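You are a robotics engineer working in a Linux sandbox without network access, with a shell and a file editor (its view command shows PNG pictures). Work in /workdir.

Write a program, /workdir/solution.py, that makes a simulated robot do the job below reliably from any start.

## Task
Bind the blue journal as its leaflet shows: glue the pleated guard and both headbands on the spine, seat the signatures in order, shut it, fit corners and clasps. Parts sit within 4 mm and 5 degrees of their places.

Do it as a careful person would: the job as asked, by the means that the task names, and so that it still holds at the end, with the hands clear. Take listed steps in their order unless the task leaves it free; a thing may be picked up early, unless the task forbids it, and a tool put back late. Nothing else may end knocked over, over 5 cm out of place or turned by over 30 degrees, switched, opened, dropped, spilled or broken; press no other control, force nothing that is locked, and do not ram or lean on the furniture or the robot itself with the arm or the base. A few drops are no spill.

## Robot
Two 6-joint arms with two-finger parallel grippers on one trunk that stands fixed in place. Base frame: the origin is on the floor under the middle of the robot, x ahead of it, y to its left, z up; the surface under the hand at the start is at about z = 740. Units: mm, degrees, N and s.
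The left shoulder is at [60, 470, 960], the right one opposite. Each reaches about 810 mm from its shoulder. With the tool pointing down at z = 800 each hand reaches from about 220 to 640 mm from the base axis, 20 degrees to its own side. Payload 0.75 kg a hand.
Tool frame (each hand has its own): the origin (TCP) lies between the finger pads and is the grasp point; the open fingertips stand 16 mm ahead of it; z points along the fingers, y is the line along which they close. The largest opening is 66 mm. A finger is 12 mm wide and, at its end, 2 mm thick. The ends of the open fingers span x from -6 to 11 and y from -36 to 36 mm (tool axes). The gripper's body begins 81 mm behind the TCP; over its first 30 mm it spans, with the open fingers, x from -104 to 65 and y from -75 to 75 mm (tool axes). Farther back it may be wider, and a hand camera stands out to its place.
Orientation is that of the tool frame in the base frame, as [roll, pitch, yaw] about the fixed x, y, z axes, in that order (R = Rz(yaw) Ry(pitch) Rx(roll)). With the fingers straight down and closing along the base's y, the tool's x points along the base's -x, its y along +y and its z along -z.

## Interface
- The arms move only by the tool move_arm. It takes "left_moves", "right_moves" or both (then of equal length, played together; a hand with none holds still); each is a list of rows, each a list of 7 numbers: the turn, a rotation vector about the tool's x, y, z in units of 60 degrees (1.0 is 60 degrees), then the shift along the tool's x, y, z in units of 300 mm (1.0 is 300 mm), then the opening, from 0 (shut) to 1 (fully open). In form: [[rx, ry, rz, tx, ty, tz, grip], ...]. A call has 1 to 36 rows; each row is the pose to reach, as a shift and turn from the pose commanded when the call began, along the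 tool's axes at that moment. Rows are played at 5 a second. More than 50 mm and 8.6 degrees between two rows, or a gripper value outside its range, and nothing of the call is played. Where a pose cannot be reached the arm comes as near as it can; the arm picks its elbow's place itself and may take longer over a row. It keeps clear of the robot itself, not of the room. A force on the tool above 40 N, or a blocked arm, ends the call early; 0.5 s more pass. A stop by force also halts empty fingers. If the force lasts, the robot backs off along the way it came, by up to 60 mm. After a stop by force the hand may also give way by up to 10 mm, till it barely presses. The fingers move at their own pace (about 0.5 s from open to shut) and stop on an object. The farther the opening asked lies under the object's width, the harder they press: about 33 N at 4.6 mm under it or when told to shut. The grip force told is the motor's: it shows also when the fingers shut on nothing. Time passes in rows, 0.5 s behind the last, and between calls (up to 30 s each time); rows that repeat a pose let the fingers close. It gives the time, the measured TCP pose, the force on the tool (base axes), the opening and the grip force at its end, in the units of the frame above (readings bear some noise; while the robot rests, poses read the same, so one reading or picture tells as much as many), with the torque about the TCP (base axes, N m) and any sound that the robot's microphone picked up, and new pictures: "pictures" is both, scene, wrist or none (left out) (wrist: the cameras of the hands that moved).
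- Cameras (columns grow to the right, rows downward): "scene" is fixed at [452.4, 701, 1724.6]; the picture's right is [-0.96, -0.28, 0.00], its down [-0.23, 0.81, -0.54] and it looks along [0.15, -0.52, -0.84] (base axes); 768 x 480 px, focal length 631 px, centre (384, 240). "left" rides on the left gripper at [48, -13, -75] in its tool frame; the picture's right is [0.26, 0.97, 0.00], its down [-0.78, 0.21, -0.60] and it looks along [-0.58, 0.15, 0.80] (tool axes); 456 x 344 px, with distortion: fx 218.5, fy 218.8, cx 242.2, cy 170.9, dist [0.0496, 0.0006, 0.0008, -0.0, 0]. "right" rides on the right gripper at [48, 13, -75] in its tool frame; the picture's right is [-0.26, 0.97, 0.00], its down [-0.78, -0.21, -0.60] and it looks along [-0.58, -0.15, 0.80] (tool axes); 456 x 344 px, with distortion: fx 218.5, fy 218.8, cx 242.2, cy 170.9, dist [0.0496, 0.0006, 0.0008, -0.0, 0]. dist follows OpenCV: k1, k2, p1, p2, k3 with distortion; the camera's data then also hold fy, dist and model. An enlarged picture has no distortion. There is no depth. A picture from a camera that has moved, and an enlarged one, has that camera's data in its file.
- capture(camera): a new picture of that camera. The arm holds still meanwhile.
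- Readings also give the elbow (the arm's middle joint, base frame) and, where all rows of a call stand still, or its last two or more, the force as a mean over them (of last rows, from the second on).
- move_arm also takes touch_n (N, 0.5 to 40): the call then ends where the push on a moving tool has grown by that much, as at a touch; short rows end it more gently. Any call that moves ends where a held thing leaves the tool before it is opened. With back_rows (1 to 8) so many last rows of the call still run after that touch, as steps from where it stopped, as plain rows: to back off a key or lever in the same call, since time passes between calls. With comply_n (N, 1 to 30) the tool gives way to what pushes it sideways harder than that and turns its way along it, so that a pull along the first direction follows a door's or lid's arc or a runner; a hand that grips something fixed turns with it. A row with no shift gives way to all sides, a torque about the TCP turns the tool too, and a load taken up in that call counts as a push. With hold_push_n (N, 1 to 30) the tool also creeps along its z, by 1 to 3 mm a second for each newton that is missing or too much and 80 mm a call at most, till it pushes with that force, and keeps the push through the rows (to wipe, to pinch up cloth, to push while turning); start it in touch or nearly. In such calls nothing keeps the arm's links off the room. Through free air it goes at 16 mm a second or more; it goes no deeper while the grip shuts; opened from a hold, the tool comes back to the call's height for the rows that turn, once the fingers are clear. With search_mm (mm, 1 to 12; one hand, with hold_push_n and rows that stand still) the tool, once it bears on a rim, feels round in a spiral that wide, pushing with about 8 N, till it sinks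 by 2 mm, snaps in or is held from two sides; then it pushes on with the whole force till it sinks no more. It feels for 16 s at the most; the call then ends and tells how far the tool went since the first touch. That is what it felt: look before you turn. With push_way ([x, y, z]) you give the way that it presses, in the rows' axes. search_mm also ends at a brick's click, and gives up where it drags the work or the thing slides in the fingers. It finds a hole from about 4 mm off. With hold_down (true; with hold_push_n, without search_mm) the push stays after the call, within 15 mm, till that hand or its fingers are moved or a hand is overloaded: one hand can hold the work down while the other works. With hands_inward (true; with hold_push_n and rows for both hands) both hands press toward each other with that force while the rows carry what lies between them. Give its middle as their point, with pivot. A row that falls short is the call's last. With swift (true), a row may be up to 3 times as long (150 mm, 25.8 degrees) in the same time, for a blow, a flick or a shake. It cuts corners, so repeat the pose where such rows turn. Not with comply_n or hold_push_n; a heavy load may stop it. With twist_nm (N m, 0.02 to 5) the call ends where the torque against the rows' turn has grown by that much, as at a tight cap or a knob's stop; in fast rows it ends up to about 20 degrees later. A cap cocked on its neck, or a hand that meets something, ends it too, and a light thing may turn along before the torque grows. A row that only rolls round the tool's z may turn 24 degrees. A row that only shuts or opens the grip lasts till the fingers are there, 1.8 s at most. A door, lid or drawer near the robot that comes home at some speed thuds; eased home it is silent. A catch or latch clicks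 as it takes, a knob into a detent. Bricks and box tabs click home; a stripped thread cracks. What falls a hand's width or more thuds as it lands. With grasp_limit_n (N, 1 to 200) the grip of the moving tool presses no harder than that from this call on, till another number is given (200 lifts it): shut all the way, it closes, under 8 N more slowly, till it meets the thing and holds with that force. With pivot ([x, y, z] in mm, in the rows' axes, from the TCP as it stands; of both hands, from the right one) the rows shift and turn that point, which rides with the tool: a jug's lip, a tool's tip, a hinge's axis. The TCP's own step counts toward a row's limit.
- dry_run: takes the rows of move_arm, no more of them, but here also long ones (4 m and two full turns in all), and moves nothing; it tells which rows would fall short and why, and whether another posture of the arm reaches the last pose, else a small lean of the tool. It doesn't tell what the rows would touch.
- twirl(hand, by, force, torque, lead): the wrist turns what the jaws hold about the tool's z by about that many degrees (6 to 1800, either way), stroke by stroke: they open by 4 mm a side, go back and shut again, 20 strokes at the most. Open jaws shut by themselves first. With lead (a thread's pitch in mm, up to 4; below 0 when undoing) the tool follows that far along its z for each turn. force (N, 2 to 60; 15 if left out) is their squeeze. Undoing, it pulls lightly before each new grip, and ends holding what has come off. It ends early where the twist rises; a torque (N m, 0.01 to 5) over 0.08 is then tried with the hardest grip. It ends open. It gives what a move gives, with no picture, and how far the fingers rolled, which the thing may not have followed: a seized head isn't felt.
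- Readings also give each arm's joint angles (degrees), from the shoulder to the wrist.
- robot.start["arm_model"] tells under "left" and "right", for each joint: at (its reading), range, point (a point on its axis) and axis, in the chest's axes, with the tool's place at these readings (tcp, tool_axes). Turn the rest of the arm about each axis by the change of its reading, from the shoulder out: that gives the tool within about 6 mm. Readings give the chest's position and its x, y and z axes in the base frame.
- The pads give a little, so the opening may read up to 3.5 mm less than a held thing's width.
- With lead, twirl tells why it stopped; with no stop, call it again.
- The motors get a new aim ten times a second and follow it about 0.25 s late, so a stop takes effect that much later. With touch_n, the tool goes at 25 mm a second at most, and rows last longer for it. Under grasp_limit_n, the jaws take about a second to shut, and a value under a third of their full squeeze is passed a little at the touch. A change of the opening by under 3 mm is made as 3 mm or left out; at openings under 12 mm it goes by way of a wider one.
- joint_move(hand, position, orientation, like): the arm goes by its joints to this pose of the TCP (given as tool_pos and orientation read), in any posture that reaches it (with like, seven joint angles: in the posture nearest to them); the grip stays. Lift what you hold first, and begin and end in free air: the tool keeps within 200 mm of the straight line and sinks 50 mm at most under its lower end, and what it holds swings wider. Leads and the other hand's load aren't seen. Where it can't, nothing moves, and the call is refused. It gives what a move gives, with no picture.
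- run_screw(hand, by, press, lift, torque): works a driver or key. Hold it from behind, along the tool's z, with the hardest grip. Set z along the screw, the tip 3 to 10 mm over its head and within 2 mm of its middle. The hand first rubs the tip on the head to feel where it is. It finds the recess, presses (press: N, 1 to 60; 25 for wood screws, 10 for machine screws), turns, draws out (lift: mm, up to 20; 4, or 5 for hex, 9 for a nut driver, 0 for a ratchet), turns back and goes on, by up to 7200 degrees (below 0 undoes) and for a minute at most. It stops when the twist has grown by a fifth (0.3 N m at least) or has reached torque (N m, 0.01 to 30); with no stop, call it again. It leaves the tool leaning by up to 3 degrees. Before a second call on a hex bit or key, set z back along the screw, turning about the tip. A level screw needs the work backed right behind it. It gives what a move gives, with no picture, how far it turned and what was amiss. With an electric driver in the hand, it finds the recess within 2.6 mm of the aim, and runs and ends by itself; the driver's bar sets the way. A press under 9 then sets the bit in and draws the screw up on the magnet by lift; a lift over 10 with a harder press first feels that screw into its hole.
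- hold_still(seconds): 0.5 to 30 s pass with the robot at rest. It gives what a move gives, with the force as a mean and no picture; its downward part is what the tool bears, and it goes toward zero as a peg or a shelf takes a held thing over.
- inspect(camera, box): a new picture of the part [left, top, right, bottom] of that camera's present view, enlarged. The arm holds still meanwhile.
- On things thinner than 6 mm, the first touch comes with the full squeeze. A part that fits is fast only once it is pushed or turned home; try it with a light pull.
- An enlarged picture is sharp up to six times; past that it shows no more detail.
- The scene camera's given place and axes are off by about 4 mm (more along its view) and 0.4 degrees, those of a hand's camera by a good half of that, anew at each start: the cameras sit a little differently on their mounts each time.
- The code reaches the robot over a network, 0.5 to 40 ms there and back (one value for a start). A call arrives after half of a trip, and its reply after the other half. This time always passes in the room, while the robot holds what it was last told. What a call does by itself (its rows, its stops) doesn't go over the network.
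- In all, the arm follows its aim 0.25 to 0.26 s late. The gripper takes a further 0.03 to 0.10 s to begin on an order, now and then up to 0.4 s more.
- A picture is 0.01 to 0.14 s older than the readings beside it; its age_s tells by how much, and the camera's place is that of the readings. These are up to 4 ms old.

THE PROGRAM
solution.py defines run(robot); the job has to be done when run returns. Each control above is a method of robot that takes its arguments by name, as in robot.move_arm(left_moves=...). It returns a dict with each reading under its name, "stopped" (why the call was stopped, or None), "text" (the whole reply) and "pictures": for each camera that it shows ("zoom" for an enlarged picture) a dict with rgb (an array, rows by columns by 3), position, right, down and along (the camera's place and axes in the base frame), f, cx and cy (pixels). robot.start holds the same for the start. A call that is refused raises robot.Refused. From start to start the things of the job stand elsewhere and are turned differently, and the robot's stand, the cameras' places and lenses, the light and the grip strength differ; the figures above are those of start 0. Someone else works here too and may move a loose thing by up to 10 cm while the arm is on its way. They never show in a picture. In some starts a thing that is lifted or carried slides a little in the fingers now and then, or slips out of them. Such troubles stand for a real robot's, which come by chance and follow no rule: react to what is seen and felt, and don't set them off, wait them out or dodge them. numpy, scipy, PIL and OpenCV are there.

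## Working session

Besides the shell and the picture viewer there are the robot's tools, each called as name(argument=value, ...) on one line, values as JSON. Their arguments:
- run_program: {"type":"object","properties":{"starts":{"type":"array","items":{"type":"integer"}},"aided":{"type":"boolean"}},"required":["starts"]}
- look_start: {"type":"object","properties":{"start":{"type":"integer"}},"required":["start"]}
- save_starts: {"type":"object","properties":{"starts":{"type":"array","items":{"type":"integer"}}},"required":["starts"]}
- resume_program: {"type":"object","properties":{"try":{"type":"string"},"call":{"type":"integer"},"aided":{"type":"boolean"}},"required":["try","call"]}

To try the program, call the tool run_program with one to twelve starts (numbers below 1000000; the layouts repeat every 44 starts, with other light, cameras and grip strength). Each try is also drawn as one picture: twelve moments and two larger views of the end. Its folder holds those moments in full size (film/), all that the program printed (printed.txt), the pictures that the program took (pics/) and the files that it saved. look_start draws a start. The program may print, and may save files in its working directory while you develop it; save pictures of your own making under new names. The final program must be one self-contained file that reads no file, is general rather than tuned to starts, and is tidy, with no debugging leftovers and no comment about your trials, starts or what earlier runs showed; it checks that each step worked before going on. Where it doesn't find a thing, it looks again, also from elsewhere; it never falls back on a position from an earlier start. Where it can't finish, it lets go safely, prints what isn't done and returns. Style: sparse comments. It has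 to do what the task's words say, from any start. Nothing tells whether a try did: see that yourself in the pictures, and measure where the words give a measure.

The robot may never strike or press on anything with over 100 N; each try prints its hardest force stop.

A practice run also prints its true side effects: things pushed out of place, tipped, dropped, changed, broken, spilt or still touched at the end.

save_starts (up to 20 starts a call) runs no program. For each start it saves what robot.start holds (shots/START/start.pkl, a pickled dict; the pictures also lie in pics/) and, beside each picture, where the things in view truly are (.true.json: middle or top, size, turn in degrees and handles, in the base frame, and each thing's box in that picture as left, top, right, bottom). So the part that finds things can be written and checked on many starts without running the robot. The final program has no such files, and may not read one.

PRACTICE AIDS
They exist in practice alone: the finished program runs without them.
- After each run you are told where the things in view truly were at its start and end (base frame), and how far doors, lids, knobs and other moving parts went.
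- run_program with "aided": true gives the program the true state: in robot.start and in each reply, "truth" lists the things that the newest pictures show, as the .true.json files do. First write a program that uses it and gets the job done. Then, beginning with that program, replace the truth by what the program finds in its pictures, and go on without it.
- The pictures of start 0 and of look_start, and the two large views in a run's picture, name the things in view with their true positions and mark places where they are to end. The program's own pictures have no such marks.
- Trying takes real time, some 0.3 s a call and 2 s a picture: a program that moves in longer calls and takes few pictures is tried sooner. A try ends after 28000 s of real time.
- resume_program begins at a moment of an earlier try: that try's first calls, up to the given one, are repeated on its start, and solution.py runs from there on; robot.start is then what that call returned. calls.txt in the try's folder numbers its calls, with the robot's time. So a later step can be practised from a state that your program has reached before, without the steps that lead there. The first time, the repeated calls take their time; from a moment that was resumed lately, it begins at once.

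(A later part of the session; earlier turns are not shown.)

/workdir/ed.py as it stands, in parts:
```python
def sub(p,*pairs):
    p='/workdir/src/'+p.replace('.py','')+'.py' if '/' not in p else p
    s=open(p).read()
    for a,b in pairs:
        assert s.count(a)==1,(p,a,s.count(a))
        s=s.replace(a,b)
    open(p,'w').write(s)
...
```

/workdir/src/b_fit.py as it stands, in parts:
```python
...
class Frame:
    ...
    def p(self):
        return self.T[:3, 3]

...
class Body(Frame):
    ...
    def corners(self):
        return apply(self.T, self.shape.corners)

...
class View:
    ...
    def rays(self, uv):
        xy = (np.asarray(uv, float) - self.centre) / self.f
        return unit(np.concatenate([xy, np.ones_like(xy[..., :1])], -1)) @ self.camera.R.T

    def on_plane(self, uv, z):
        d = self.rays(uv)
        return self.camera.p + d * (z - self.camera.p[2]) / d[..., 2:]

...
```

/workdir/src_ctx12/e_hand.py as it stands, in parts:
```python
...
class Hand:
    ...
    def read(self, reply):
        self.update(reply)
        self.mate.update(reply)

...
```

```bash
cd /workdir && ls && cat final.py && grep -n "on_plane\|ink" src/*.py | head -20
```

```text
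__pycache__
base0.py
build.sh
cal.pkl
ck.py
dbg.py
dbg_old.py
dev.py
e.py
e1.py
e10.py
e11.py
e12.py
e13.py
e14.py
e2.py
e3.py
e4.py
e5.py
e6.py
e7.py
e8.py
e9.py
e_old.py
ed.py
final.py
fing.pkl
fitp.py
fm.pkl
kin.py
lg
lp
ltr
mont.py
o.txt
o1.txt
o_rows.npy
off.py
p1.py
pics
rep.py
runs
shots
show.py
solution.py
src
src_ctx11
src_ctx12
src_ctx5
src_ctx6
src_ctx7
src_ctx8
src_ctx9
start0
t1.py
t10.py
t11.py
t12.py
t13.py
t14.py
t15.py
t16.py
t17.py
t18.py
t19.py
t2.py
t20.py
t21.py
t22.py
t23.py
t24.py
t25.py
t26.py
t27.py
t28.py
t29.py
t3.py
t30.py
t31.py
t32.py
t4.py
t40.py
t41.py
t42.py
t43.py
t44.py
t45.py
t46.py
t47.py
t48.py
t49.py
t5.py
t50.py
t51.py
t52.py
t53.py
t6.py
t60.py
t61.py
t62.py
t63.py
t7.py
t70.py
t71.py
t72.py
t73.py
t74.py
t75.py
t76.py
t77.py
t8.py
t9.py
v
x.py
x_tug.py
"""src/*.py without the logging hooks -> solution.py"""
import ast,glob,re,collections
s=''.join(open(f).read() for f in sorted(glob.glob('/workdir/src/[a-y]_*.py')))
s=s.replace("    def note(self, *a, **k):\n        pass\n\n","").replace("        for v in views:\n            self.note('look'","        self.note('look'")
s=''.join(l for l in s.splitlines(True) if not l.lstrip().startswith('self.note('))
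assert 'note' not in s
open('/workdir/solution.py','w').write(s)
t=ast.parse(s);used=collections.Counter()
for n in ast.walk(t):
    if isinstance(n,ast.Name) and isinstance(n.ctx,ast.Load): used[n.id]+=1
    if isinstance(n,ast.Attribute) and isinstance(n.ctx,ast.Load): used[n.attr]+=1
for n in ast.walk(t):
    if isinstance(n,(ast.FunctionDef,ast.ClassDef)) and not used[n.name] and n.name[:2]!='__' and n.name!='run': print('unused def',n.name)
    if isinstance(n,ast.Attribute) and isinstance(n.ctx,ast.Store) and not used[n.attr]: print('unused attr',n.attr,n.lineno)
    if isinstance(n,ast.alias) and not used[n.asname or n.name]: print('unused import',n.name)
    if isinstance(n,ast.FunctionDef):
        loads={m.id for m in ast.walk(n) if isinstance(m,ast.Name) and isinstance(m.ctx,ast.Load)}
        for v in {m.id for m in ast.walk(n) if isinstance(m,ast.Name) and isinstance(m.ctx,ast.Store)}|{a.arg for a in n.args.args}:
            if v not in loads and v not in('_','self'): print('unused local',v,'in',n.name)
for n in t.body:
    if isinstance(n,ast.Assign):
        for m in ast.walk(n.targets[0]):
            if isinstance(m,ast.Name) and not used[m.id]: print('unused global',m.id)
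print(len(s.splitlines()),'lines, longest',max(map(len,s.splitlines())))
src/b_fit.py:10:              purple=(90, 50, 130), ink=(120, 105, 90))
src/b_fit.py:168:    def on_plane(self, uv, z):
src/g_find.py:55:        pink = red + blue - 2 * green
src/g_find.py:57:        self.cues = {BAND: pink > 0.24, CLASP: (pink < -0.19) & (red - green > -0.22) | glare,
src/g_find.py:59:        self.pale = (pink > 0.14) & (red > -0.8) | (blue - red > 0.15) & (red > -0.3) & (self.mat > 0)
```

```bash
cd /workdir && sed -n 1,20p src/b_fit.py && sed -n 160,180p src/b_fit.py && head -30 solution.py
```

```text
# ---------------------------------------------------------------- matching models to pictures

COLOUR = dict(cream=(232, 210, 180), lining=(215, 195, 170), navy=(58, 56, 95), brown=(140, 85, 58),
              green=(70, 125, 75), wood=(205, 160, 105), block=(190, 135, 85), mat=(85, 110, 85),
              grey=(115, 105, 95), steel=(135, 125, 115), brass=(205, 150, 35), black=(28, 25, 22),
              paper=(190, 165, 125), stripe=(200, 125, 115), cloth=(165, 145, 125), white=(225, 215, 205),
              cork=(165, 110, 65), red=(165, 45, 45), yellow=(195, 160, 45), blue=(45, 85, 150),
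              purple=(90, 50, 130), ink=(120, 105, 90))
STUFF = list(COLOUR)
TONE = np.array([[1 / 3, 1 / 3, 1 / 3], [0.6, 0.6, -1.2], [1.3, -1.3, 0]], np.float32)


def tone(rgb):
    """Log brightness, yellowness and redness."""
    return np.log(np.asarray(rgb, np.float32) + 14) @ TONE.T


STUFF_TONE = tone(list(COLOUR.values()))
    def project(self, p):
        v = apply(inv(self.camera.T), p)
        return self.centre + self.f * v[..., :2] / np.maximum(v[..., 2:], 1e-3), v[..., 2]

    def rays(self, uv):
        xy = (np.asarray(uv, float) - self.centre) / self.f
        return unit(np.concatenate([xy, np.ones_like(xy[..., :1])], -1)) @ self.camera.R.T

    def on_plane(self, uv, z):
        d = self.rays(uv)
        return self.camera.p + d * (z - self.camera.p[2]) / d[..., 2:]

    def inside(self, uv, margin=0):
        return ((uv >= margin) & (uv <= self.size - 1 - margin)).all(-1)

    def sample(self, uv):
        uv = uv.astype(np.float32)
        return cv2.remap(self.smooth, uv[..., 0], uv[..., 1], cv2.INTER_LINEAR, borderMode=cv2.BORDER_REPLICATE)

    def cast(self, bodies, uv):
        rays, n = self.rays(uv), len(uv)
from collections import namedtuple
from functools import partial
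from itertools import product

import cv2
import numpy as np
from scipy.optimize import linear_sum_assignment
from scipy.spatial import ConvexHull, cKDTree
from scipy.spatial.transform import Rotation

X, Y, Z = np.eye(3)
DOWN = np.diag([-1.0, 1.0, -1.0])


def rot(v):
    return cv2.Rodrigues(np.radians(np.asarray(v, float)))[0]


def rotvec(R):
    return Rotation.from_matrix(R).as_rotvec(degrees=True)


def pose(p=(0, 0, 0), R=None):
    T = np.eye(4)
    T[:3, 3] = p
    if R is not None:
        T[:3, :3] = R
    return T
```

```bash
cd /workdir && grep -n "#" solution.py | cut -c1-170 | head -150
```

```text
89:# ---------------------------------------------------------------- matching models to pictures
206:        # How unsure its pose is, in the parent's axes; how much that grows from one look to the next, and by a mishap.
208:        # Where it was taken from, on the binding board; its cov and play there, and the hand's pose.
489:# ---------------------------------------------------------------- the parts (mm)
532:# The binding board's origin is the top of the spine where the case lies in the middle of its block.
572:# ---------------------------------------------------------------- arm kinematics
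617:# ---------------------------------------------------------------- one arm with its camera
652:        # Joint offsets, error of the base, and what neither explains.
896:# ---------------------------------------------------------------- the bench: what is where, and how to get there
951:    # -- seeing
1040:    # -- moving
1141:# ---------------------------------------------------------------- finding the loose parts
1148:# Pleats and stripes repeat by this much, so a fit may be off by one of them.
1150:# Where the right hand looks for loose parts: the spot on the binding board, distance, dip and direction.
1413:# ---------------------------------------------------------------- taking and setting down
1425:# For moving a part out of an awkward place.
1748:# ---------------------------------------------------------------- the job
1750:# The lines of glue for each place on the spine, and how far the bottle leans outward there to clear the guard.
1754:# How far over its place a headband is at most meant to be let go, for the fingers to clear the guard.
1759:# Parts that may shift where they sit are too unsure to find a camera by.
1793:    # -- getting ready
1879:    # -- the steps
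2179:    # -- when things go wrong, and at the end
```

```bash
cd /workdir && python3 - <<'E'
from ed import sub
sub('src/b_fit.py',("              purple=(90, 50, 130), ink=(120, 105, 90))","              purple=(90, 50, 130))"),
("""    def on_plane(self, uv, z):
        d = self.rays(uv)
        return self.camera.p + d * (z - self.camera.p[2]) / d[..., 2:]

""",""))
s=open('src/a_geom.py').read()
if not s.startswith('"""'):
    s='''"""Binds the blue journal: guard, headbands, signatures, boards, clasps and corners.

Models of the parts and of the robot's fingers are fitted to the pictures, so each move is aimed by
what the hand's camera sees, and each step is looked at again before the next one begins.
"""
'''+s
    open('src/a_geom.py','w').write(s)
E
grep -n "STUFF" src/*.py | cut -c1-160; python3 final.py; python3 -c "import solution"; cp -r src src_ctx13
```

```text
src/b_fit.py:11:STUFF = list(COLOUR)
src/b_fit.py:20:STUFF_TONE = tone(list(COLOUR.values()))
src/b_fit.py:46:        self.stuff = np.array([STUFF.index(s[1]) for s in solids])
src/b_fit.py:246:        tones = STUFF_TONE[stuff] + np.log(0.62 + 0.38 * np.maximum(faces[..., 2], -0.3))[..., None] * X
src/b_fit.py:248:        black = stuff == STUFF.index('black')
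src/b_fit.py:249:        shiny = (stuff == STUFF.index('brass')).any(0) & ~black.any(0)
src/g_find.py:50:        self.bare, self.mat = (cv2.erode(np.uint8(np.isin(stuff, [STUFF.index(name) for name in names])), np.ones((3, 3), np.uint8))
src/g_find.py:52:        colour, deck = np.log(view.sample(self.uv) + 14), stuff == STUFF.index('wood')
src/g_find.py:80:        return (stuff >= 0) & (stuff != STUFF.index('cloth')) & (self.bare > 0)
2254 lines, longest 148
```

run_program(starts=[32,33,34,35,36,37,38,39,40,41,42,43])

```text
start 32: the program ran to its end; ended at 1456 s after 1259 calls; force stops 0; side effects: none; picture: runs/058_start32/film.png
truly, at the start (base frame, mm): pleated guard middle [477.0, -20.0, 757.0], turned -88.0 degrees; striped headband middle [408.0, -156.0, 756.0], turned 9.0 degrees; striped headband middle [507.0, -116.0, 756.0], turned 45.0 degrees; red tabbed signature middle [442.0, 439.0, 800.0], turned -90.0 degrees; yellow tabbed signature middle [442.0, 363.0, 800.0], turned -90.0 degrees; green tabbed signature middle [442.0, 515.0, 800.0], turned -90.0 degrees; blue tabbed signature middle [442.0, 401.0, 800.0], turned -90.0 degrees; purple tabbed signature middle [442.0, 477.0, 800.0], turned -90.0 degrees; brass corner middle [391.0, -120.0, 776.0], turned -90.0 degrees; brass corner middle [323.0, -120.0, 776.0], turned 90.0 degrees; brass corner middle [391.0, -180.0, 776.0], turned -90.0 degrees; brass corner middle [323.0, -180.0, 776.0], turned 90.0 degrees; brass clasp middle [357.0, -35.0, 760.0], turned -86.0 degrees; brass clasp middle [300.0, -34.0, 756.0], turned -173.0 degrees; case front board middle [452.0, 244.0, 772.0], turned to -0.0 degrees (shut 90.0, open 0.0); nozzle glue bottle middle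 [517.0, -170.0, 813.0], turned -90.0 degrees
truly, at the end (base frame, mm): pleated guard middle [454.0, 165.0, 783.0], turned -89.0 degrees; striped headband middle [374.0, 163.0, 782.0], turned 91.0 degrees; red tabbed signature middle [453.0, 182.0, 829.0], turned -89.0 degrees; yellow tabbed signature middle [453.0, 174.0, 829.0], turned -89.0 degrees; green tabbed signature middle [454.0, 166.0, 829.0], turned -89.0 degrees; blue tabbed signature middle [453.0, 160.0, 829.0], turned -89.0 degrees; purple tabbed signature middle [455.0, 153.0, 829.0], turned -89.0 degrees; brass corner middle [377.0, 188.0, 874.0], turned 92.0 degrees; brass corner middle [528.0, 192.0, 874.0], turned -88.0 degrees; brass corner middle [529.0, 143.0, 874.0], turned -88.0 degrees; brass corner middle [378.0, 139.0, 874.0], turned 92.0 degrees; brass clasp middle [484.0, 167.0, 879.0], turned 91.0 degrees; brass clasp middle [421.0, 165.0, 879.0], turned 91.0 degrees; case front board middle [452.0, 190.0, 830.0], turned to 90.0 degrees (shut 90.0, open 0.0); case back board middle [453.0, 141.0, 830.0], turned to 90.4 degrees (shut 90.0, open 0.0); nozzle glue bottle middle [519.0, -171.0, 813.0], turned -90.0 degrees
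truly, parts that move: case front board turns from 90 (shut) to 0 (open) degrees: -0 at the start, -0 to 90.3 on the way, 90 at the end; case back board turns from 90 (shut) to 0 (open) degrees: -0 at the start, -0 to 90.9 on the way, 90.4 at the end
Trouble: the red signature slipped from the fingers
Trouble: the red signature slipped from the fingers
The journal is bound.

start 33: the program ran to its end; ended at 1993 s after 1706 calls; force stops 0; side effects: none; picture: runs/058_start33/film.png
truly, at the start (base frame, mm): pleated guard middle [310.0, 111.0, 757.0], turned -15.0 degrees; striped headband middle [464.0, -162.0, 756.0], turned -50.0 degrees; striped headband middle [581.0, -146.0, 754.0], turned 44.0 degrees; red tabbed signature middle [442.0, 439.0, 800.0], turned -90.0 degrees; yellow tabbed signature middle [442.0, 363.0, 800.0], turned -90.0 degrees; green tabbed signature middle [442.0, 515.0, 800.0], turned -90.0 degrees; blue tabbed signature middle [442.0, 401.0, 800.0], turned -90.0 degrees; purple tabbed signature middle [442.0, 477.0, 800.0], turned -90.0 degrees; brass corner middle [392.0, -120.0, 776.0], turned -90.0 degrees; brass corner middle [323.0, -120.0, 776.0], turned 90.0 degrees; brass corner middle [392.0, -180.0, 776.0], turned -90.0 degrees; brass corner middle [323.0, -180.0, 776.0], turned 90.0 degrees; brass clasp middle [357.0, -35.0, 760.0], turned -86.0 degrees; brass clasp middle [307.0, -35.0, 760.0], turned -95.0 degrees; case back board middle [452.0, 86.0, 772.0], turned to -0.0 degrees (shut 90.0, open 0.0); nozzle glue bottle middle [517.0, -170.0, 813.0], turned -90.0 degrees
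truly, at the end (base frame, mm): red tabbed signature middle [452.0, 181.0, 829.0], turned -89.0 degrees; yellow tabbed signature middle [452.0, 174.0, 829.0], turned -89.0 degrees; green tabbed signature middle [452.0, 167.0, 829.0], turned -89.0 degrees; blue tabbed signature middle [453.0, 160.0, 829.0], turned -89.0 degrees; purple tabbed signature middle [453.0, 153.0, 829.0], turned -89.0 degrees; brass corner middle [376.0, 188.0, 874.0], turned 91.0 degrees; brass corner middle [527.0, 192.0, 874.0], turned -88.0 degrees; brass corner middle [528.0, 143.0, 874.0], turned -89.0 degrees; brass corner middle [377.0, 140.0, 874.0], turned 91.0 degrees; brass clasp middle [421.0, 166.0, 879.0], turned 91.0 degrees; brass clasp middle [484.0, 167.0, 879.0], turned 91.0 degrees; case front board middle [452.0, 190.0, 830.0], turned to 89.9 degrees (shut 90.0, open 0.0); case back board middle [453.0, 141.0, 830.0], turned to 90.9 degrees (shut 90.0, open 0.0); nozzle glue bottle middle [518.0, -170.0, 813.0], turned -90.0 degrees; blue journal case middle [452.0, 165.0, 772.0], turned -89.0 degrees; binding board middle [432.0, 165.0, 767.0], turned -90.0 degrees
truly, parts that move: case back board turns from 90 (shut) to 0 (open) degrees: -0 at the start, -1 to 91.8 on the way, 90.9 at the end; case front board turns from 90 (shut) to 0 (open) degrees: -0 at the start, -0 to 90.6 on the way, 89.9 at the end
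Trouble: something has been moved
Trouble: something has been moved
Trouble: the binding board is not where it was
Trouble: the red signature does not go in
Trouble: the red signature does not go in
Trouble: the red signature does not go in
The journal is bound.

start 34: the program ran to its end; ended at 1602 s after 1341 calls; force stops 0; side effects: none; picture: runs/058_start34/film.png
truly, at the start (base frame, mm): pleated guard middle [477.0, -120.0, 757.0], turned -88.0 degrees; striped headband middle [281.0, -331.0, 748.0], turned -45.0 degrees; striped headband middle [571.0, -257.0, 756.0], turned 14.0 degrees; red tabbed signature middle [442.0, 339.0, 800.0], turned -90.0 degrees; yellow tabbed signature middle [442.0, 263.0, 800.0], turned -90.0 degrees; green tabbed signature middle [442.0, 415.0, 800.0], turned -90.0 degrees; blue tabbed signature middle [442.0, 301.0, 800.0], turned -90.0 degrees; purple tabbed signature middle [442.0, 377.0, 800.0], turned -90.0 degrees; brass corner middle [391.0, -220.0, 776.0], turned -90.0 degrees; brass corner middle [323.0, -220.0, 776.0], turned 90.0 degrees; brass corner middle [391.0, -280.0, 776.0], turned -90.0 degrees; brass corner middle [323.0, -280.0, 776.0], turned 90.0 degrees; brass clasp middle [357.0, -135.0, 760.0], turned -86.0 degrees; brass clasp middle [307.0, -135.0, 760.0], turned -95.0 degrees; case back board middle [452.0, -14.0, 772.0], turned to -0.0 degrees (shut 90.0, open 0.0); nozzle glue bottle middle [517.0, -270.0, 813.0], turned -90.0 degrees
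truly, at the end (base frame, mm): pleated guard middle [454.0, 62.0, 783.0], turned -89.0 degrees; striped headband middle [372.0, 61.0, 782.0], turned -89.0 degrees; red tabbed signature middle [454.0, 77.0, 829.0], turned -89.0 degrees; yellow tabbed signature middle [454.0, 69.0, 829.0], turned -89.0 degrees; green tabbed signature middle [454.0, 63.0, 829.0], turned -89.0 degrees; blue tabbed signature middle [453.0, 57.0, 829.0], turned -89.0 degrees; purple tabbed signature middle [454.0, 48.0, 829.0], turned -89.0 degrees; brass corner middle [377.0, 87.0, 874.0], turned 91.0 degrees; brass corner middle [527.0, 90.0, 874.0], turned -89.0 degrees; brass corner middle [529.0, 40.0, 874.0], turned -89.0 degrees; brass corner middle [377.0, 37.0, 874.0], turned 91.0 degrees; brass clasp middle [420.0, 64.0, 879.0], turned 91.0 degrees; brass clasp middle [485.0, 64.0, 879.0], turned 91.0 degrees; nozzle glue bottle middle [518.0, -271.0, 813.0], turned -90.0 degrees; case front board middle [452.0, 88.0, 830.0], turned to 89.6 degrees (shut 90.0, open 0.0); case back board middle [453.0, 38.0, 830.0], turned to 90.3 degrees (shut 90.0, open 0.0)
truly, parts that move: case back board turns from 90 (shut) to 0 (open) degrees: -0 at the start, -0 to 92 on the way, 90.3 at the end; case front board turns from 90 (shut) to 0 (open) degrees: -0 at the start, -0 to 90.7 on the way, 89.6 at the end
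Trouble: something has been moved
Trouble: the red signature slipped from the fingers
The journal is bound.

start 35: the program ran to its end; ended at 1570 s after 1314 calls; force stops 0; side effects: none; picture: runs/058_start35/film.png
truly, at the start (base frame, mm): pleated guard middle [477.0, -70.0, 757.0], turned -88.0 degrees; striped headband middle [332.0, -289.0, 744.0], turned 164.0 degrees; striped headband middle [459.0, -148.0, 756.0], turned -178.0 degrees; red tabbed signature middle [442.0, 389.0, 800.0], turned -90.0 degrees; yellow tabbed signature middle [442.0, 313.0, 800.0], turned -90.0 degrees; green tabbed signature middle [442.0, 465.0, 800.0], turned -90.0 degrees; blue tabbed signature middle [442.0, 351.0, 800.0], turned -90.0 degrees; purple tabbed signature middle [442.0, 427.0, 800.0], turned -90.0 degrees; brass corner middle [391.0, -170.0, 776.0], turned -90.0 degrees; brass corner middle [323.0, -170.0, 776.0], turned 90.0 degrees; brass corner middle [391.0, -230.0, 776.0], turned -90.0 degrees; brass corner middle [323.0, -230.0, 776.0], turned 90.0 degrees; brass clasp middle [357.0, -85.0, 760.0], turned -86.0 degrees; brass clasp middle [307.0, -85.0, 760.0], turned -95.0 degrees; nozzle glue bottle middle [517.0, -220.0, 813.0], turned -90.0 degrees; case back board middle [452.0, 36.0, 772.0], turned to -0.0 degrees (shut 90.0, open 0.0)
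truly, at the end (base frame, mm): pleated guard middle [454.0, 119.0, 783.0], turned -90.0 degrees; striped headband middle [536.0, 121.0, 782.0], turned -90.0 degrees; red tabbed signature middle [454.0, 136.0, 829.0], turned -90.0 degrees; yellow tabbed signature middle [454.0, 126.0, 829.0], turned -90.0 degrees; green tabbed signature middle [454.0, 119.0, 829.0], turned -90.0 degrees; blue tabbed signature middle [454.0, 112.0, 829.0], turned -89.0 degrees; purple tabbed signature middle [454.0, 105.0, 829.0], turned -90.0 degrees; brass corner middle [377.0, 143.0, 874.0], turned 91.0 degrees; brass corner middle [528.0, 145.0, 874.0], turned -89.0 degrees; brass corner middle [529.0, 96.0, 874.0], turned -89.0 degrees; brass corner middle [377.0, 94.0, 874.0], turned 91.0 degrees; brass clasp middle [421.0, 119.0, 879.0], turned 91.0 degrees; brass clasp middle [485.0, 120.0, 879.0], turned 91.0 degrees; nozzle glue bottle middle [520.0, -218.0, 813.0], turned -90.0 degrees; case front board middle [453.0, 145.0, 830.0], turned to 89.9 degrees (shut 90.0, open 0.0); case back board middle [454.0, 95.0, 830.0], turned to 90.3 degrees (shut 90.0, open 0.0)
truly, parts that move: case back board turns from 90 (shut) to 0 (open) degrees: -0 at the start, -0 to 90.5 on the way, 90.3 at the end; case front board turns from 90 (shut) to 0 (open) degrees: -0 at the start, -0 to 90.1 on the way, 89.9 at the end
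Trouble: the purple signature does not sit right
The journal is bound.

start 36: the program ran to its end; ended at 1679 s after 1417 calls; force stops 0; side effects: none; picture: runs/058_start36/film.png
truly, at the start (base frame, mm): pleated guard middle [527.0, -120.0, 757.0], turned -88.0 degrees; striped headband middle [514.0, -264.0, 756.0], turned -107.0 degrees; striped headband middle [326.0, -291.0, 752.0], turned 175.0 degrees; red tabbed signature middle [492.0, 339.0, 800.0], turned -90.0 degrees; yellow tabbed signature middle [492.0, 263.0, 800.0], turned -90.0 degrees; green tabbed signature middle [492.0, 415.0, 800.0], turned -90.0 degrees; blue tabbed signature middle [492.0, 301.0, 800.0], turned -90.0 degrees; purple tabbed signature middle [492.0, 377.0, 800.0], turned -90.0 degrees; brass corner middle [441.0, -220.0, 776.0], turned -90.0 degrees; brass corner middle [373.0, -220.0, 776.0], turned 90.0 degrees; brass corner middle [441.0, -280.0, 776.0], turned -90.0 degrees; brass corner middle [373.0, -280.0, 776.0], turned 90.0 degrees; brass clasp middle [407.0, -135.0, 760.0], turned -86.0 degrees; brass clasp middle [357.0, -135.0, 760.0], turned -95.0 degrees; case front board middle [502.0, 144.0, 772.0], turned to -0.0 degrees (shut 90.0, open 0.0); blue journal case middle [502.0, 65.0, 772.0], turned -90.0 degrees
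truly, at the end (base frame, mm): pleated guard middle [503.0, 63.0, 783.0], turned -89.0 degrees; striped headband middle [423.0, 63.0, 782.0], turned 91.0 degrees; red tabbed signature middle [502.0, 80.0, 829.0], turned -89.0 degrees; yellow tabbed signature middle [502.0, 73.0, 829.0], turned -89.0 degrees; green tabbed signature middle [503.0, 66.0, 829.0], turned -89.0 degrees; blue tabbed signature middle [502.0, 56.0, 829.0], turned -89.0 degrees; purple tabbed signature middle [503.0, 49.0, 829.0], turned -89.0 degrees; brass corner middle [426.0, 88.0, 874.0], turned 91.0 degrees; brass corner middle [577.0, 92.0, 874.0], turned -88.0 degrees; brass corner middle [577.0, 41.0, 874.0], turned -89.0 degrees; brass corner middle [426.0, 38.0, 874.0], turned 91.0 degrees; brass clasp middle [470.0, 64.0, 879.0], turned 91.0 degrees; brass clasp middle [534.0, 66.0, 879.0], turned 92.0 degrees; nozzle glue bottle middle [567.0, -272.0, 813.0], turned -95.0 degrees; case front board middle [501.0, 90.0, 830.0], turned to 89.4 degrees (shut 90.0, open 0.0); case back board middle [502.0, 39.0, 830.0], turned to 90.3 degrees (shut 90.0, open 0.0)
truly, parts that move: case front board turns from 90 (shut) to 0 (open) degrees: -0 at the start, -0 to 90.5 on the way, 89.4 at the end; case back board turns from 90 (shut) to 0 (open) degrees: -0 at the start, -0 to 91 on the way, 90.3 at the end
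Trouble: the glue bottle cannot be set down there
The journal is bound.

start 37: the program ran to its end; ended at 1656 s after 1354 calls; force stops 0; side effects: none; picture: runs/058_start37/film.png
truly, at the start (base frame, mm): pleated guard middle [469.0, -55.0, 757.0], turned 94.0 degrees; striped headband middle [381.0, -262.0, 756.0], turned 158.0 degrees; striped headband middle [571.0, -156.0, 756.0], turned 137.0 degrees; red tabbed signature middle [442.0, 389.0, 800.0], turned -90.0 degrees; yellow tabbed signature middle [442.0, 313.0, 800.0], turned -90.0 degrees; green tabbed signature middle [442.0, 465.0, 800.0], turned -90.0 degrees; blue tabbed signature middle [442.0, 351.0, 800.0], turned -90.0 degrees; purple tabbed signature middle [442.0, 427.0, 800.0], turned -90.0 degrees; brass corner middle [391.0, -170.0, 776.0], turned -90.0 degrees; brass corner middle [323.0, -170.0, 776.0], turned 90.0 degrees; brass corner middle [391.0, -230.0, 776.0], turned -90.0 degrees; brass corner middle [323.0, -230.0, 776.0], turned 90.0 degrees; brass clasp middle [357.0, -85.0, 760.0], turned -86.0 degrees; brass clasp middle [307.0, -85.0, 760.0], turned -95.0 degrees; case front board middle [452.0, 194.0, 772.0], turned to -0.0 degrees (shut 90.0, open 0.0); nozzle glue bottle middle [517.0, -220.0, 813.0], turned -90.0 degrees
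truly, at the end (base frame, mm): pleated guard middle [454.0, 115.0, 783.0], turned -89.0 degrees; striped headband middle [372.0, 113.0, 782.0], turned 91.0 degrees; red tabbed signature middle [453.0, 129.0, 829.0], turned -89.0 degrees; yellow tabbed signature middle [453.0, 122.0, 829.0], turned -89.0 degrees; green tabbed signature middle [454.0, 115.0, 829.0], turned -89.0 degrees; blue tabbed signature middle [453.0, 107.0, 829.0], turned -89.0 degrees; purple tabbed signature middle [453.0, 101.0, 829.0], turned -89.0 degrees; brass corner middle [377.0, 139.0, 874.0], turned 91.0 degrees; brass corner middle [528.0, 142.0, 874.0], turned -89.0 degrees; brass corner middle [530.0, 92.0, 874.0], turned -89.0 degrees; brass corner middle [378.0, 89.0, 874.0], turned 92.0 degrees; brass clasp middle [421.0, 115.0, 879.0], turned 91.0 degrees; brass clasp middle [485.0, 116.0, 879.0], turned 91.0 degrees; nozzle glue bottle middle [518.0, -220.0, 813.0], turned -90.0 degrees; black collar middle [545.0, -465.0, 746.0], turned -90.0 degrees; wing nut middle [577.0, -420.0, 751.0], turned -10.0 degrees
truly, parts that move: case front board turns from 90 (shut) to 0 (open) degrees: -0 at the start, -0 to 90.6 on the way, 90 at the end; case back board turns from 90 (shut) to 0 (open) degrees: -0 at the start, -0 to 90.4 on the way, 89.8 at the end
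Trouble: the corner did not go on
The journal is bound.

start 38: the program ran to its end; ended at 1500 s after 1271 calls; force stops 0; side effects: none; picture: runs/058_start38/film.png
truly, at the start (base frame, mm): pleated guard middle [477.0, -70.0, 757.0], turned -88.0 degrees; striped headband middle [408.0, -288.0, 748.0], turned 20.0 degrees; striped headband middle [444.0, -219.0, 756.0], turned 135.0 degrees; red tabbed signature middle [442.0, 389.0, 800.0], turned -90.0 degrees; yellow tabbed signature middle [442.0, 313.0, 800.0], turned -90.0 degrees; green tabbed signature middle [442.0, 465.0, 800.0], turned -90.0 degrees; blue tabbed signature middle [442.0, 351.0, 800.0], turned -90.0 degrees; purple tabbed signature middle [442.0, 427.0, 800.0], turned -90.0 degrees; brass corner middle [391.0, -170.0, 776.0], turned -90.0 degrees; brass corner middle [323.0, -170.0, 776.0], turned 90.0 degrees; brass corner middle [391.0, -230.0, 776.0], turned -90.0 degrees; brass corner middle [323.0, -230.0, 776.0], turned 90.0 degrees; brass clasp middle [357.0, -85.0, 760.0], turned -86.0 degrees; brass clasp middle [307.0, -85.0, 760.0], turned -95.0 degrees; case front board middle [452.0, 194.0, 772.0], turned to -0.0 degrees (shut 90.0, open 0.0); case back board middle [452.0, 36.0, 772.0], turned to -0.0 degrees (shut 90.0, open 0.0)
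truly, at the end (base frame, mm): pleated guard middle [453.0, 118.0, 783.0], turned -89.0 degrees; striped headband middle [373.0, 116.0, 782.0], turned 91.0 degrees; red tabbed signature middle [453.0, 134.0, 829.0], turned -89.0 degrees; yellow tabbed signature middle [453.0, 126.0, 829.0], turned -89.0 degrees; green tabbed signature middle [453.0, 120.0, 829.0], turned -89.0 degrees; blue tabbed signature middle [454.0, 113.0, 829.0], turned -89.0 degrees; purple tabbed signature middle [454.0, 103.0, 829.0], turned -89.0 degrees; brass corner middle [376.0, 143.0, 874.0], turned 91.0 degrees; brass corner middle [527.0, 146.0, 874.0], turned -89.0 degrees; brass corner middle [529.0, 96.0, 874.0], turned -89.0 degrees; brass corner middle [377.0, 93.0, 874.0], turned 91.0 degrees; brass clasp middle [484.0, 120.0, 879.0], turned 91.0 degrees; brass clasp middle [420.0, 119.0, 879.0], turned 91.0 degrees; nozzle glue bottle middle [518.0, -218.0, 813.0], turned -90.0 degrees; black collar middle [545.0, -465.0, 746.0], turned -90.0 degrees; wing nut middle [577.0, -420.0, 751.0], turned -10.0 degrees
truly, parts that move: case front board turns from 90 (shut) to 0 (open) degrees: -0 at the start, -0 to 90.9 on the way, 89.1 at the end; case back board turns from 90 (shut) to 0 (open) degrees: -0 at the start, -0 to 90.8 on the way, 90.8 at the end
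The journal is bound.

start 39: the program ran to its end; ended at 1350 s after 1157 calls; force stops 0; side effects: none; picture: runs/058_start39/film.png
truly, at the start (base frame, mm): pleated guard middle [527.0, -170.0, 757.0], turned -88.0 degrees; striped headband middle [440.0, -383.0, 753.0], turned 71.0 degrees; striped headband middle [505.0, -297.0, 756.0], turned 66.0 degrees; red tabbed signature middle [492.0, 289.0, 800.0], turned -90.0 degrees; yellow tabbed signature middle [492.0, 213.0, 800.0], turned -90.0 degrees; green tabbed signature middle [492.0, 365.0, 800.0], turned -90.0 degrees; blue tabbed signature middle [492.0, 251.0, 800.0], turned -90.0 degrees; purple tabbed signature middle [492.0, 327.0, 800.0], turned -90.0 degrees; brass corner middle [442.0, -270.0, 776.0], turned -90.0 degrees; brass corner middle [373.0, -270.0, 776.0], turned 90.0 degrees; brass corner middle [442.0, -330.0, 776.0], turned -90.0 degrees; brass corner middle [373.0, -330.0, 776.0], turned 90.0 degrees; brass clasp middle [407.0, -185.0, 760.0], turned -86.0 degrees; brass clasp middle [357.0, -185.0, 760.0], turned -95.0 degrees; case front board middle [502.0, 94.0, 772.0], turned to -0.0 degrees (shut 90.0, open 0.0); blue journal case middle [502.0, 15.0, 772.0], turned -90.0 degrees
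truly, at the end (base frame, mm): pleated guard middle [505.0, 14.0, 783.0], turned -90.0 degrees; striped headband middle [424.0, 14.0, 782.0], turned -90.0 degrees; red tabbed signature middle [504.0, 29.0, 829.0], turned -90.0 degrees; yellow tabbed signature middle [505.0, 22.0, 829.0], turned -90.0 degrees; green tabbed signature middle [506.0, 16.0, 829.0], turned -90.0 degrees; blue tabbed signature middle [504.0, 9.0, 829.0], turned -90.0 degrees; purple tabbed signature middle [505.0, 0.0, 829.0], turned -90.0 degrees; brass corner middle [429.0, 38.0, 874.0], turned 91.0 degrees; brass corner middle [579.0, 40.0, 874.0], turned -90.0 degrees; brass corner middle [430.0, -11.0, 874.0], turned 90.0 degrees; brass corner middle [579.0, -10.0, 874.0], turned -90.0 degrees; brass clasp middle [473.0, 14.0, 879.0], turned 90.0 degrees; brass clasp middle [536.0, 14.0, 879.0], turned 91.0 degrees; nozzle glue bottle middle [567.0, -321.0, 813.0], turned -90.0 degrees; case back board middle [504.0, -11.0, 830.0], turned to 90.0 degrees (shut 90.0, open 0.0)
truly, parts that move: case front board turns from 90 (shut) to 0 (open) degrees: -0 at the start, -0 to 90.5 on the way, 90.3 at the end; case back board turns from 90 (shut) to 0 (open) degrees: -0 at the start, -0 to 90.5 on the way, 90 at the end
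The journal is bound.

start 40: the program ran to its end; ended at 1692 s after 1451 calls; force stops 0; side effects: none; picture: runs/058_start40/film.png
truly, at the start (base frame, mm): pleated guard middle [577.0, -70.0, 757.0], turned -88.0 degrees; striped headband middle [443.0, -273.0, 756.0], turned -7.0 degrees; striped headband middle [569.0, -182.0, 756.0], turned 24.0 degrees; red tabbed signature middle [542.0, 389.0, 800.0], turned -90.0 degrees; yellow tabbed signature middle [542.0, 313.0, 800.0], turned -90.0 degrees; green tabbed signature middle [542.0, 465.0, 800.0], turned -90.0 degrees; blue tabbed signature middle [542.0, 351.0, 800.0], turned -90.0 degrees; purple tabbed signature middle [542.0, 427.0, 800.0], turned -90.0 degrees; brass corner middle [491.0, -170.0, 776.0], turned -90.0 degrees; brass corner middle [423.0, -170.0, 776.0], turned 90.0 degrees; brass corner middle [491.0, -230.0, 776.0], turned -90.0 degrees; brass corner middle [423.0, -230.0, 776.0], turned 90.0 degrees; brass clasp middle [457.0, -85.0, 760.0], turned -86.0 degrees; brass clasp middle [407.0, -85.0, 760.0], turned -95.0 degrees; case front board middle [552.0, 194.0, 772.0], turned to -0.0 degrees (shut 90.0, open 0.0); blue journal case middle [552.0, 115.0, 772.0], turned -90.0 degrees
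truly, at the end (base frame, mm): red tabbed signature middle [545.0, 129.0, 829.0], turned -90.0 degrees; yellow tabbed signature middle [546.0, 122.0, 829.0], turned -90.0 degrees; green tabbed signature middle [546.0, 114.0, 829.0], turned -90.0 degrees; blue tabbed signature middle [545.0, 107.0, 829.0], turned -90.0 degrees; purple tabbed signature middle [545.0, 100.0, 829.0], turned -90.0 degrees; brass corner middle [469.0, 139.0, 874.0], turned 90.0 degrees; brass corner middle [621.0, 140.0, 874.0], turned -90.0 degrees; brass corner middle [621.0, 91.0, 874.0], turned -90.0 degrees; brass corner middle [470.0, 91.0, 874.0], turned 91.0 degrees; brass clasp middle [513.0, 115.0, 879.0], turned 90.0 degrees; brass clasp middle [577.0, 116.0, 879.0], turned 90.0 degrees; case front board middle [546.0, 140.0, 830.0], turned to 90.2 degrees (shut 90.0, open 0.0); nozzle glue bottle middle [619.0, -225.0, 813.0], turned -95.0 degrees; case back board middle [546.0, 91.0, 830.0], turned to 90.1 degrees (shut 90.0, open 0.0); blue journal case middle [546.0, 115.0, 772.0], turned -90.0 degrees; binding board middle [533.0, 110.0, 767.0], turned -90.0 degrees
truly, parts that move: case front board turns from 90 (shut) to 0 (open) degrees: -0 at the start, -0 to 90.8 on the way, 90.2 at the end; case back board turns from 90 (shut) to 0 (open) degrees: -0 at the start, -0 to 90.9 on the way, 90.1 at the end
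Trouble: the purple signature does not sit right
The journal is bound.

start 41: the program ran to its end; ended at 1879 s after 1671 calls; force stops 0; side effects: none; picture: runs/058_start41/film.png
truly, at the start (base frame, mm): pleated guard middle [477.0, -70.0, 757.0], turned -88.0 degrees; striped headband middle [597.0, -143.0, 748.0], turned -90.0 degrees; striped headband middle [435.0, -200.0, 756.0], turned -18.0 degrees; red tabbed signature middle [442.0, 389.0, 800.0], turned -90.0 degrees; yellow tabbed signature middle [442.0, 313.0, 800.0], turned -90.0 degrees; green tabbed signature middle [442.0, 465.0, 800.0], turned -90.0 degrees; blue tabbed signature middle [442.0, 351.0, 800.0], turned -90.0 degrees; purple tabbed signature middle [442.0, 427.0, 800.0], turned -90.0 degrees; brass corner middle [391.0, -170.0, 776.0], turned -90.0 degrees; brass corner middle [323.0, -170.0, 776.0], turned 90.0 degrees; brass corner middle [391.0, -230.0, 776.0], turned -90.0 degrees; brass corner middle [323.0, -230.0, 776.0], turned 90.0 degrees; brass clasp middle [357.0, -85.0, 760.0], turned -86.0 degrees; brass clasp middle [307.0, -85.0, 760.0], turned -95.0 degrees; case back board middle [452.0, 36.0, 772.0], turned to -0.0 degrees (shut 90.0, open 0.0); blue journal case middle [452.0, 115.0, 772.0], turned -90.0 degrees
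truly, at the end (base frame, mm): pleated guard middle [452.0, 114.0, 783.0], turned -88.0 degrees; red tabbed signature middle [451.0, 129.0, 829.0], turned -88.0 degrees; yellow tabbed signature middle [451.0, 119.0, 829.0], turned -88.0 degrees; green tabbed signature middle [451.0, 113.0, 829.0], turned -88.0 degrees; blue tabbed signature middle [452.0, 107.0, 829.0], turned -88.0 degrees; purple tabbed signature middle [452.0, 100.0, 829.0], turned -88.0 degrees; brass corner middle [374.0, 138.0, 874.0], turned 92.0 degrees; brass corner middle [527.0, 145.0, 874.0], turned -88.0 degrees; brass corner middle [526.0, 96.0, 874.0], turned -88.0 degrees; brass corner middle [376.0, 90.0, 874.0], turned 92.0 degrees; brass clasp middle [482.0, 117.0, 879.0], turned 92.0 degrees; brass clasp middle [418.0, 117.0, 879.0], turned 92.0 degrees; case front board middle [450.0, 141.0, 830.0], turned to 89.6 degrees (shut 90.0, open 0.0); nozzle glue bottle middle [517.0, -219.0, 813.0], turned -90.0 degrees; case back board middle [452.0, 92.0, 830.0], turned to 91.1 degrees (shut 90.0, open 0.0); blue journal case middle [451.0, 116.0, 772.0], turned -88.0 degrees
truly, parts that move: case back board turns from 90 (shut) to 0 (open) degrees: -0 at the start, -1.7 to 91.3 on the way, 91.1 at the end; case front board turns from 90 (shut) to 0 (open) degrees: -0 at the start, -0 to 90.3 on the way, 89.6 at the end
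Trouble: the red signature does not go in
Trouble: the red signature does not go in
Trouble: the red signature does not go in
Trouble: the red signature does not go in
The journal is bound.

start 42: the program ran to its end; ended at 1757 s after 1397 calls; force stops 0; side effects: none; picture: runs/058_start42/film.png
truly, at the start (base frame, mm): pleated guard middle [477.0, -70.0, 757.0], turned -88.0 degrees; striped headband middle [278.0, -211.0, 744.0], turned -97.0 degrees; striped headband middle [464.0, -283.0, 753.0], turned 72.0 degrees; red tabbed signature middle [442.0, 389.0, 800.0], turned -90.0 degrees; yellow tabbed signature middle [442.0, 313.0, 800.0], turned -90.0 degrees; green tabbed signature middle [442.0, 465.0, 800.0], turned -90.0 degrees; blue tabbed signature middle [442.0, 351.0, 800.0], turned -90.0 degrees; purple tabbed signature middle [442.0, 427.0, 800.0], turned -90.0 degrees; brass corner middle [391.0, -170.0, 776.0], turned -90.0 degrees; brass corner middle [323.0, -170.0, 776.0], turned 90.0 degrees; brass corner middle [391.0, -230.0, 776.0], turned -90.0 degrees; brass corner middle [323.0, -230.0, 776.0], turned 90.0 degrees; brass clasp middle [357.0, -85.0, 760.0], turned -86.0 degrees; brass clasp middle [307.0, -85.0, 760.0], turned -95.0 degrees; case back board middle [452.0, 36.0, 772.0], turned to -0.0 degrees (shut 90.0, open 0.0); nozzle glue bottle middle [517.0, -220.0, 813.0], turned -90.0 degrees
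truly, at the end (base frame, mm): pleated guard middle [454.0, 127.0, 783.0], turned -90.0 degrees; striped headband middle [373.0, 127.0, 782.0], turned 91.0 degrees; red tabbed signature middle [454.0, 144.0, 829.0], turned -90.0 degrees; yellow tabbed signature middle [454.0, 137.0, 829.0], turned -90.0 degrees; green tabbed signature middle [454.0, 130.0, 829.0], turned -90.0 degrees; blue tabbed signature middle [454.0, 122.0, 829.0], turned -90.0 degrees; purple tabbed signature middle [454.0, 115.0, 829.0], turned -90.0 degrees; brass corner middle [379.0, 102.0, 874.0], turned 91.0 degrees; case front board middle [453.0, 153.0, 830.0], turned to 89.6 degrees (shut 90.0, open 0.0); nozzle glue bottle middle [519.0, -217.0, 813.0], turned -91.0 degrees; case back board middle [454.0, 103.0, 830.0], turned to 90.8 degrees (shut 90.0, open 0.0); blue journal case middle [453.0, 128.0, 772.0], turned -89.0 degrees; binding board middle [433.0, 117.0, 767.0], turned -90.0 degrees; black collar middle [545.0, -465.0, 746.0], turned -90.0 degrees; wing nut middle [577.0, -420.0, 751.0], turned -10.0 degrees; black collar middle [610.0, -465.0, 746.0], turned -90.0 degrees
truly, parts that move: case back board turns from 90 (shut) to 0 (open) degrees: -0 at the start, -0.2 to 91.9 on the way, 90.8 at the end; case front board turns from 90 (shut) to 0 (open) degrees: -0 at the start, -0 to 89.7 on the way, 89.6 at the end
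The journal is bound.

start 43: the program ran to its end; ended at 1655 s after 1363 calls; force stops 0; side effects: none; picture: runs/058_start43/film.png
truly, at the start (base frame, mm): pleated guard middle [295.0, 152.0, 757.0], turned -165.0 degrees; striped headband middle [585.0, -141.0, 748.0], turned -77.0 degrees; striped headband middle [513.0, -100.0, 756.0], turned -17.0 degrees; red tabbed signature middle [442.0, 439.0, 800.0], turned -90.0 degrees; yellow tabbed signature middle [442.0, 363.0, 800.0], turned -90.0 degrees; green tabbed signature middle [442.0, 515.0, 800.0], turned -90.0 degrees; blue tabbed signature middle [442.0, 401.0, 800.0], turned -90.0 degrees; purple tabbed signature middle [442.0, 477.0, 800.0], turned -90.0 degrees; brass corner middle [391.0, -120.0, 776.0], turned -90.0 degrees; brass corner middle [323.0, -120.0, 776.0], turned 90.0 degrees; brass corner middle [391.0, -180.0, 776.0], turned -90.0 degrees; brass corner middle [323.0, -180.0, 776.0], turned 90.0 degrees; brass clasp middle [440.0, -35.0, 760.0], turned 111.0 degrees; brass clasp middle [567.0, -54.0, 756.0], turned -148.0 degrees; case back board middle [452.0, 86.0, 772.0], turned to -0.0 degrees (shut 90.0, open 0.0); blue journal case middle [452.0, 165.0, 772.0], turned -90.0 degrees
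truly, at the end (base frame, mm): pleated guard middle [453.0, 165.0, 783.0], turned 91.0 degrees; striped headband middle [372.0, 163.0, 782.0], turned 91.0 degrees; red tabbed signature middle [452.0, 181.0, 829.0], turned -89.0 degrees; yellow tabbed signature middle [453.0, 174.0, 829.0], turned -89.0 degrees; green tabbed signature middle [452.0, 167.0, 829.0], turned -89.0 degrees; blue tabbed signature middle [452.0, 160.0, 829.0], turned -89.0 degrees; purple tabbed signature middle [453.0, 150.0, 829.0], turned -89.0 degrees; brass corner middle [377.0, 189.0, 874.0], turned 91.0 degrees; brass corner middle [529.0, 191.0, 874.0], turned -89.0 degrees; brass corner middle [528.0, 142.0, 874.0], turned -89.0 degrees; brass corner middle [377.0, 140.0, 874.0], turned 92.0 degrees; brass clasp middle [422.0, 166.0, 879.0], turned -89.0 degrees; brass clasp middle [486.0, 167.0, 879.0], turned -89.0 degrees; case front board middle [453.0, 190.0, 830.0], turned to 90.3 degrees (shut 90.0, open 0.0); case back board middle [453.0, 141.0, 830.0], turned to 90.5 degrees (shut 90.0, open 0.0); blue journal case middle [453.0, 165.0, 772.0], turned -89.0 degrees
truly, parts that move: case back board turns from 90 (shut) to 0 (open) degrees: -0 at the start, -0 to 91.8 on the way, 90.5 at the end; case front board turns from 90 (shut) to 0 (open) degrees: -0 at the start, -0 to 91.3 on the way, 90.3 at the end
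The journal is bound.
```

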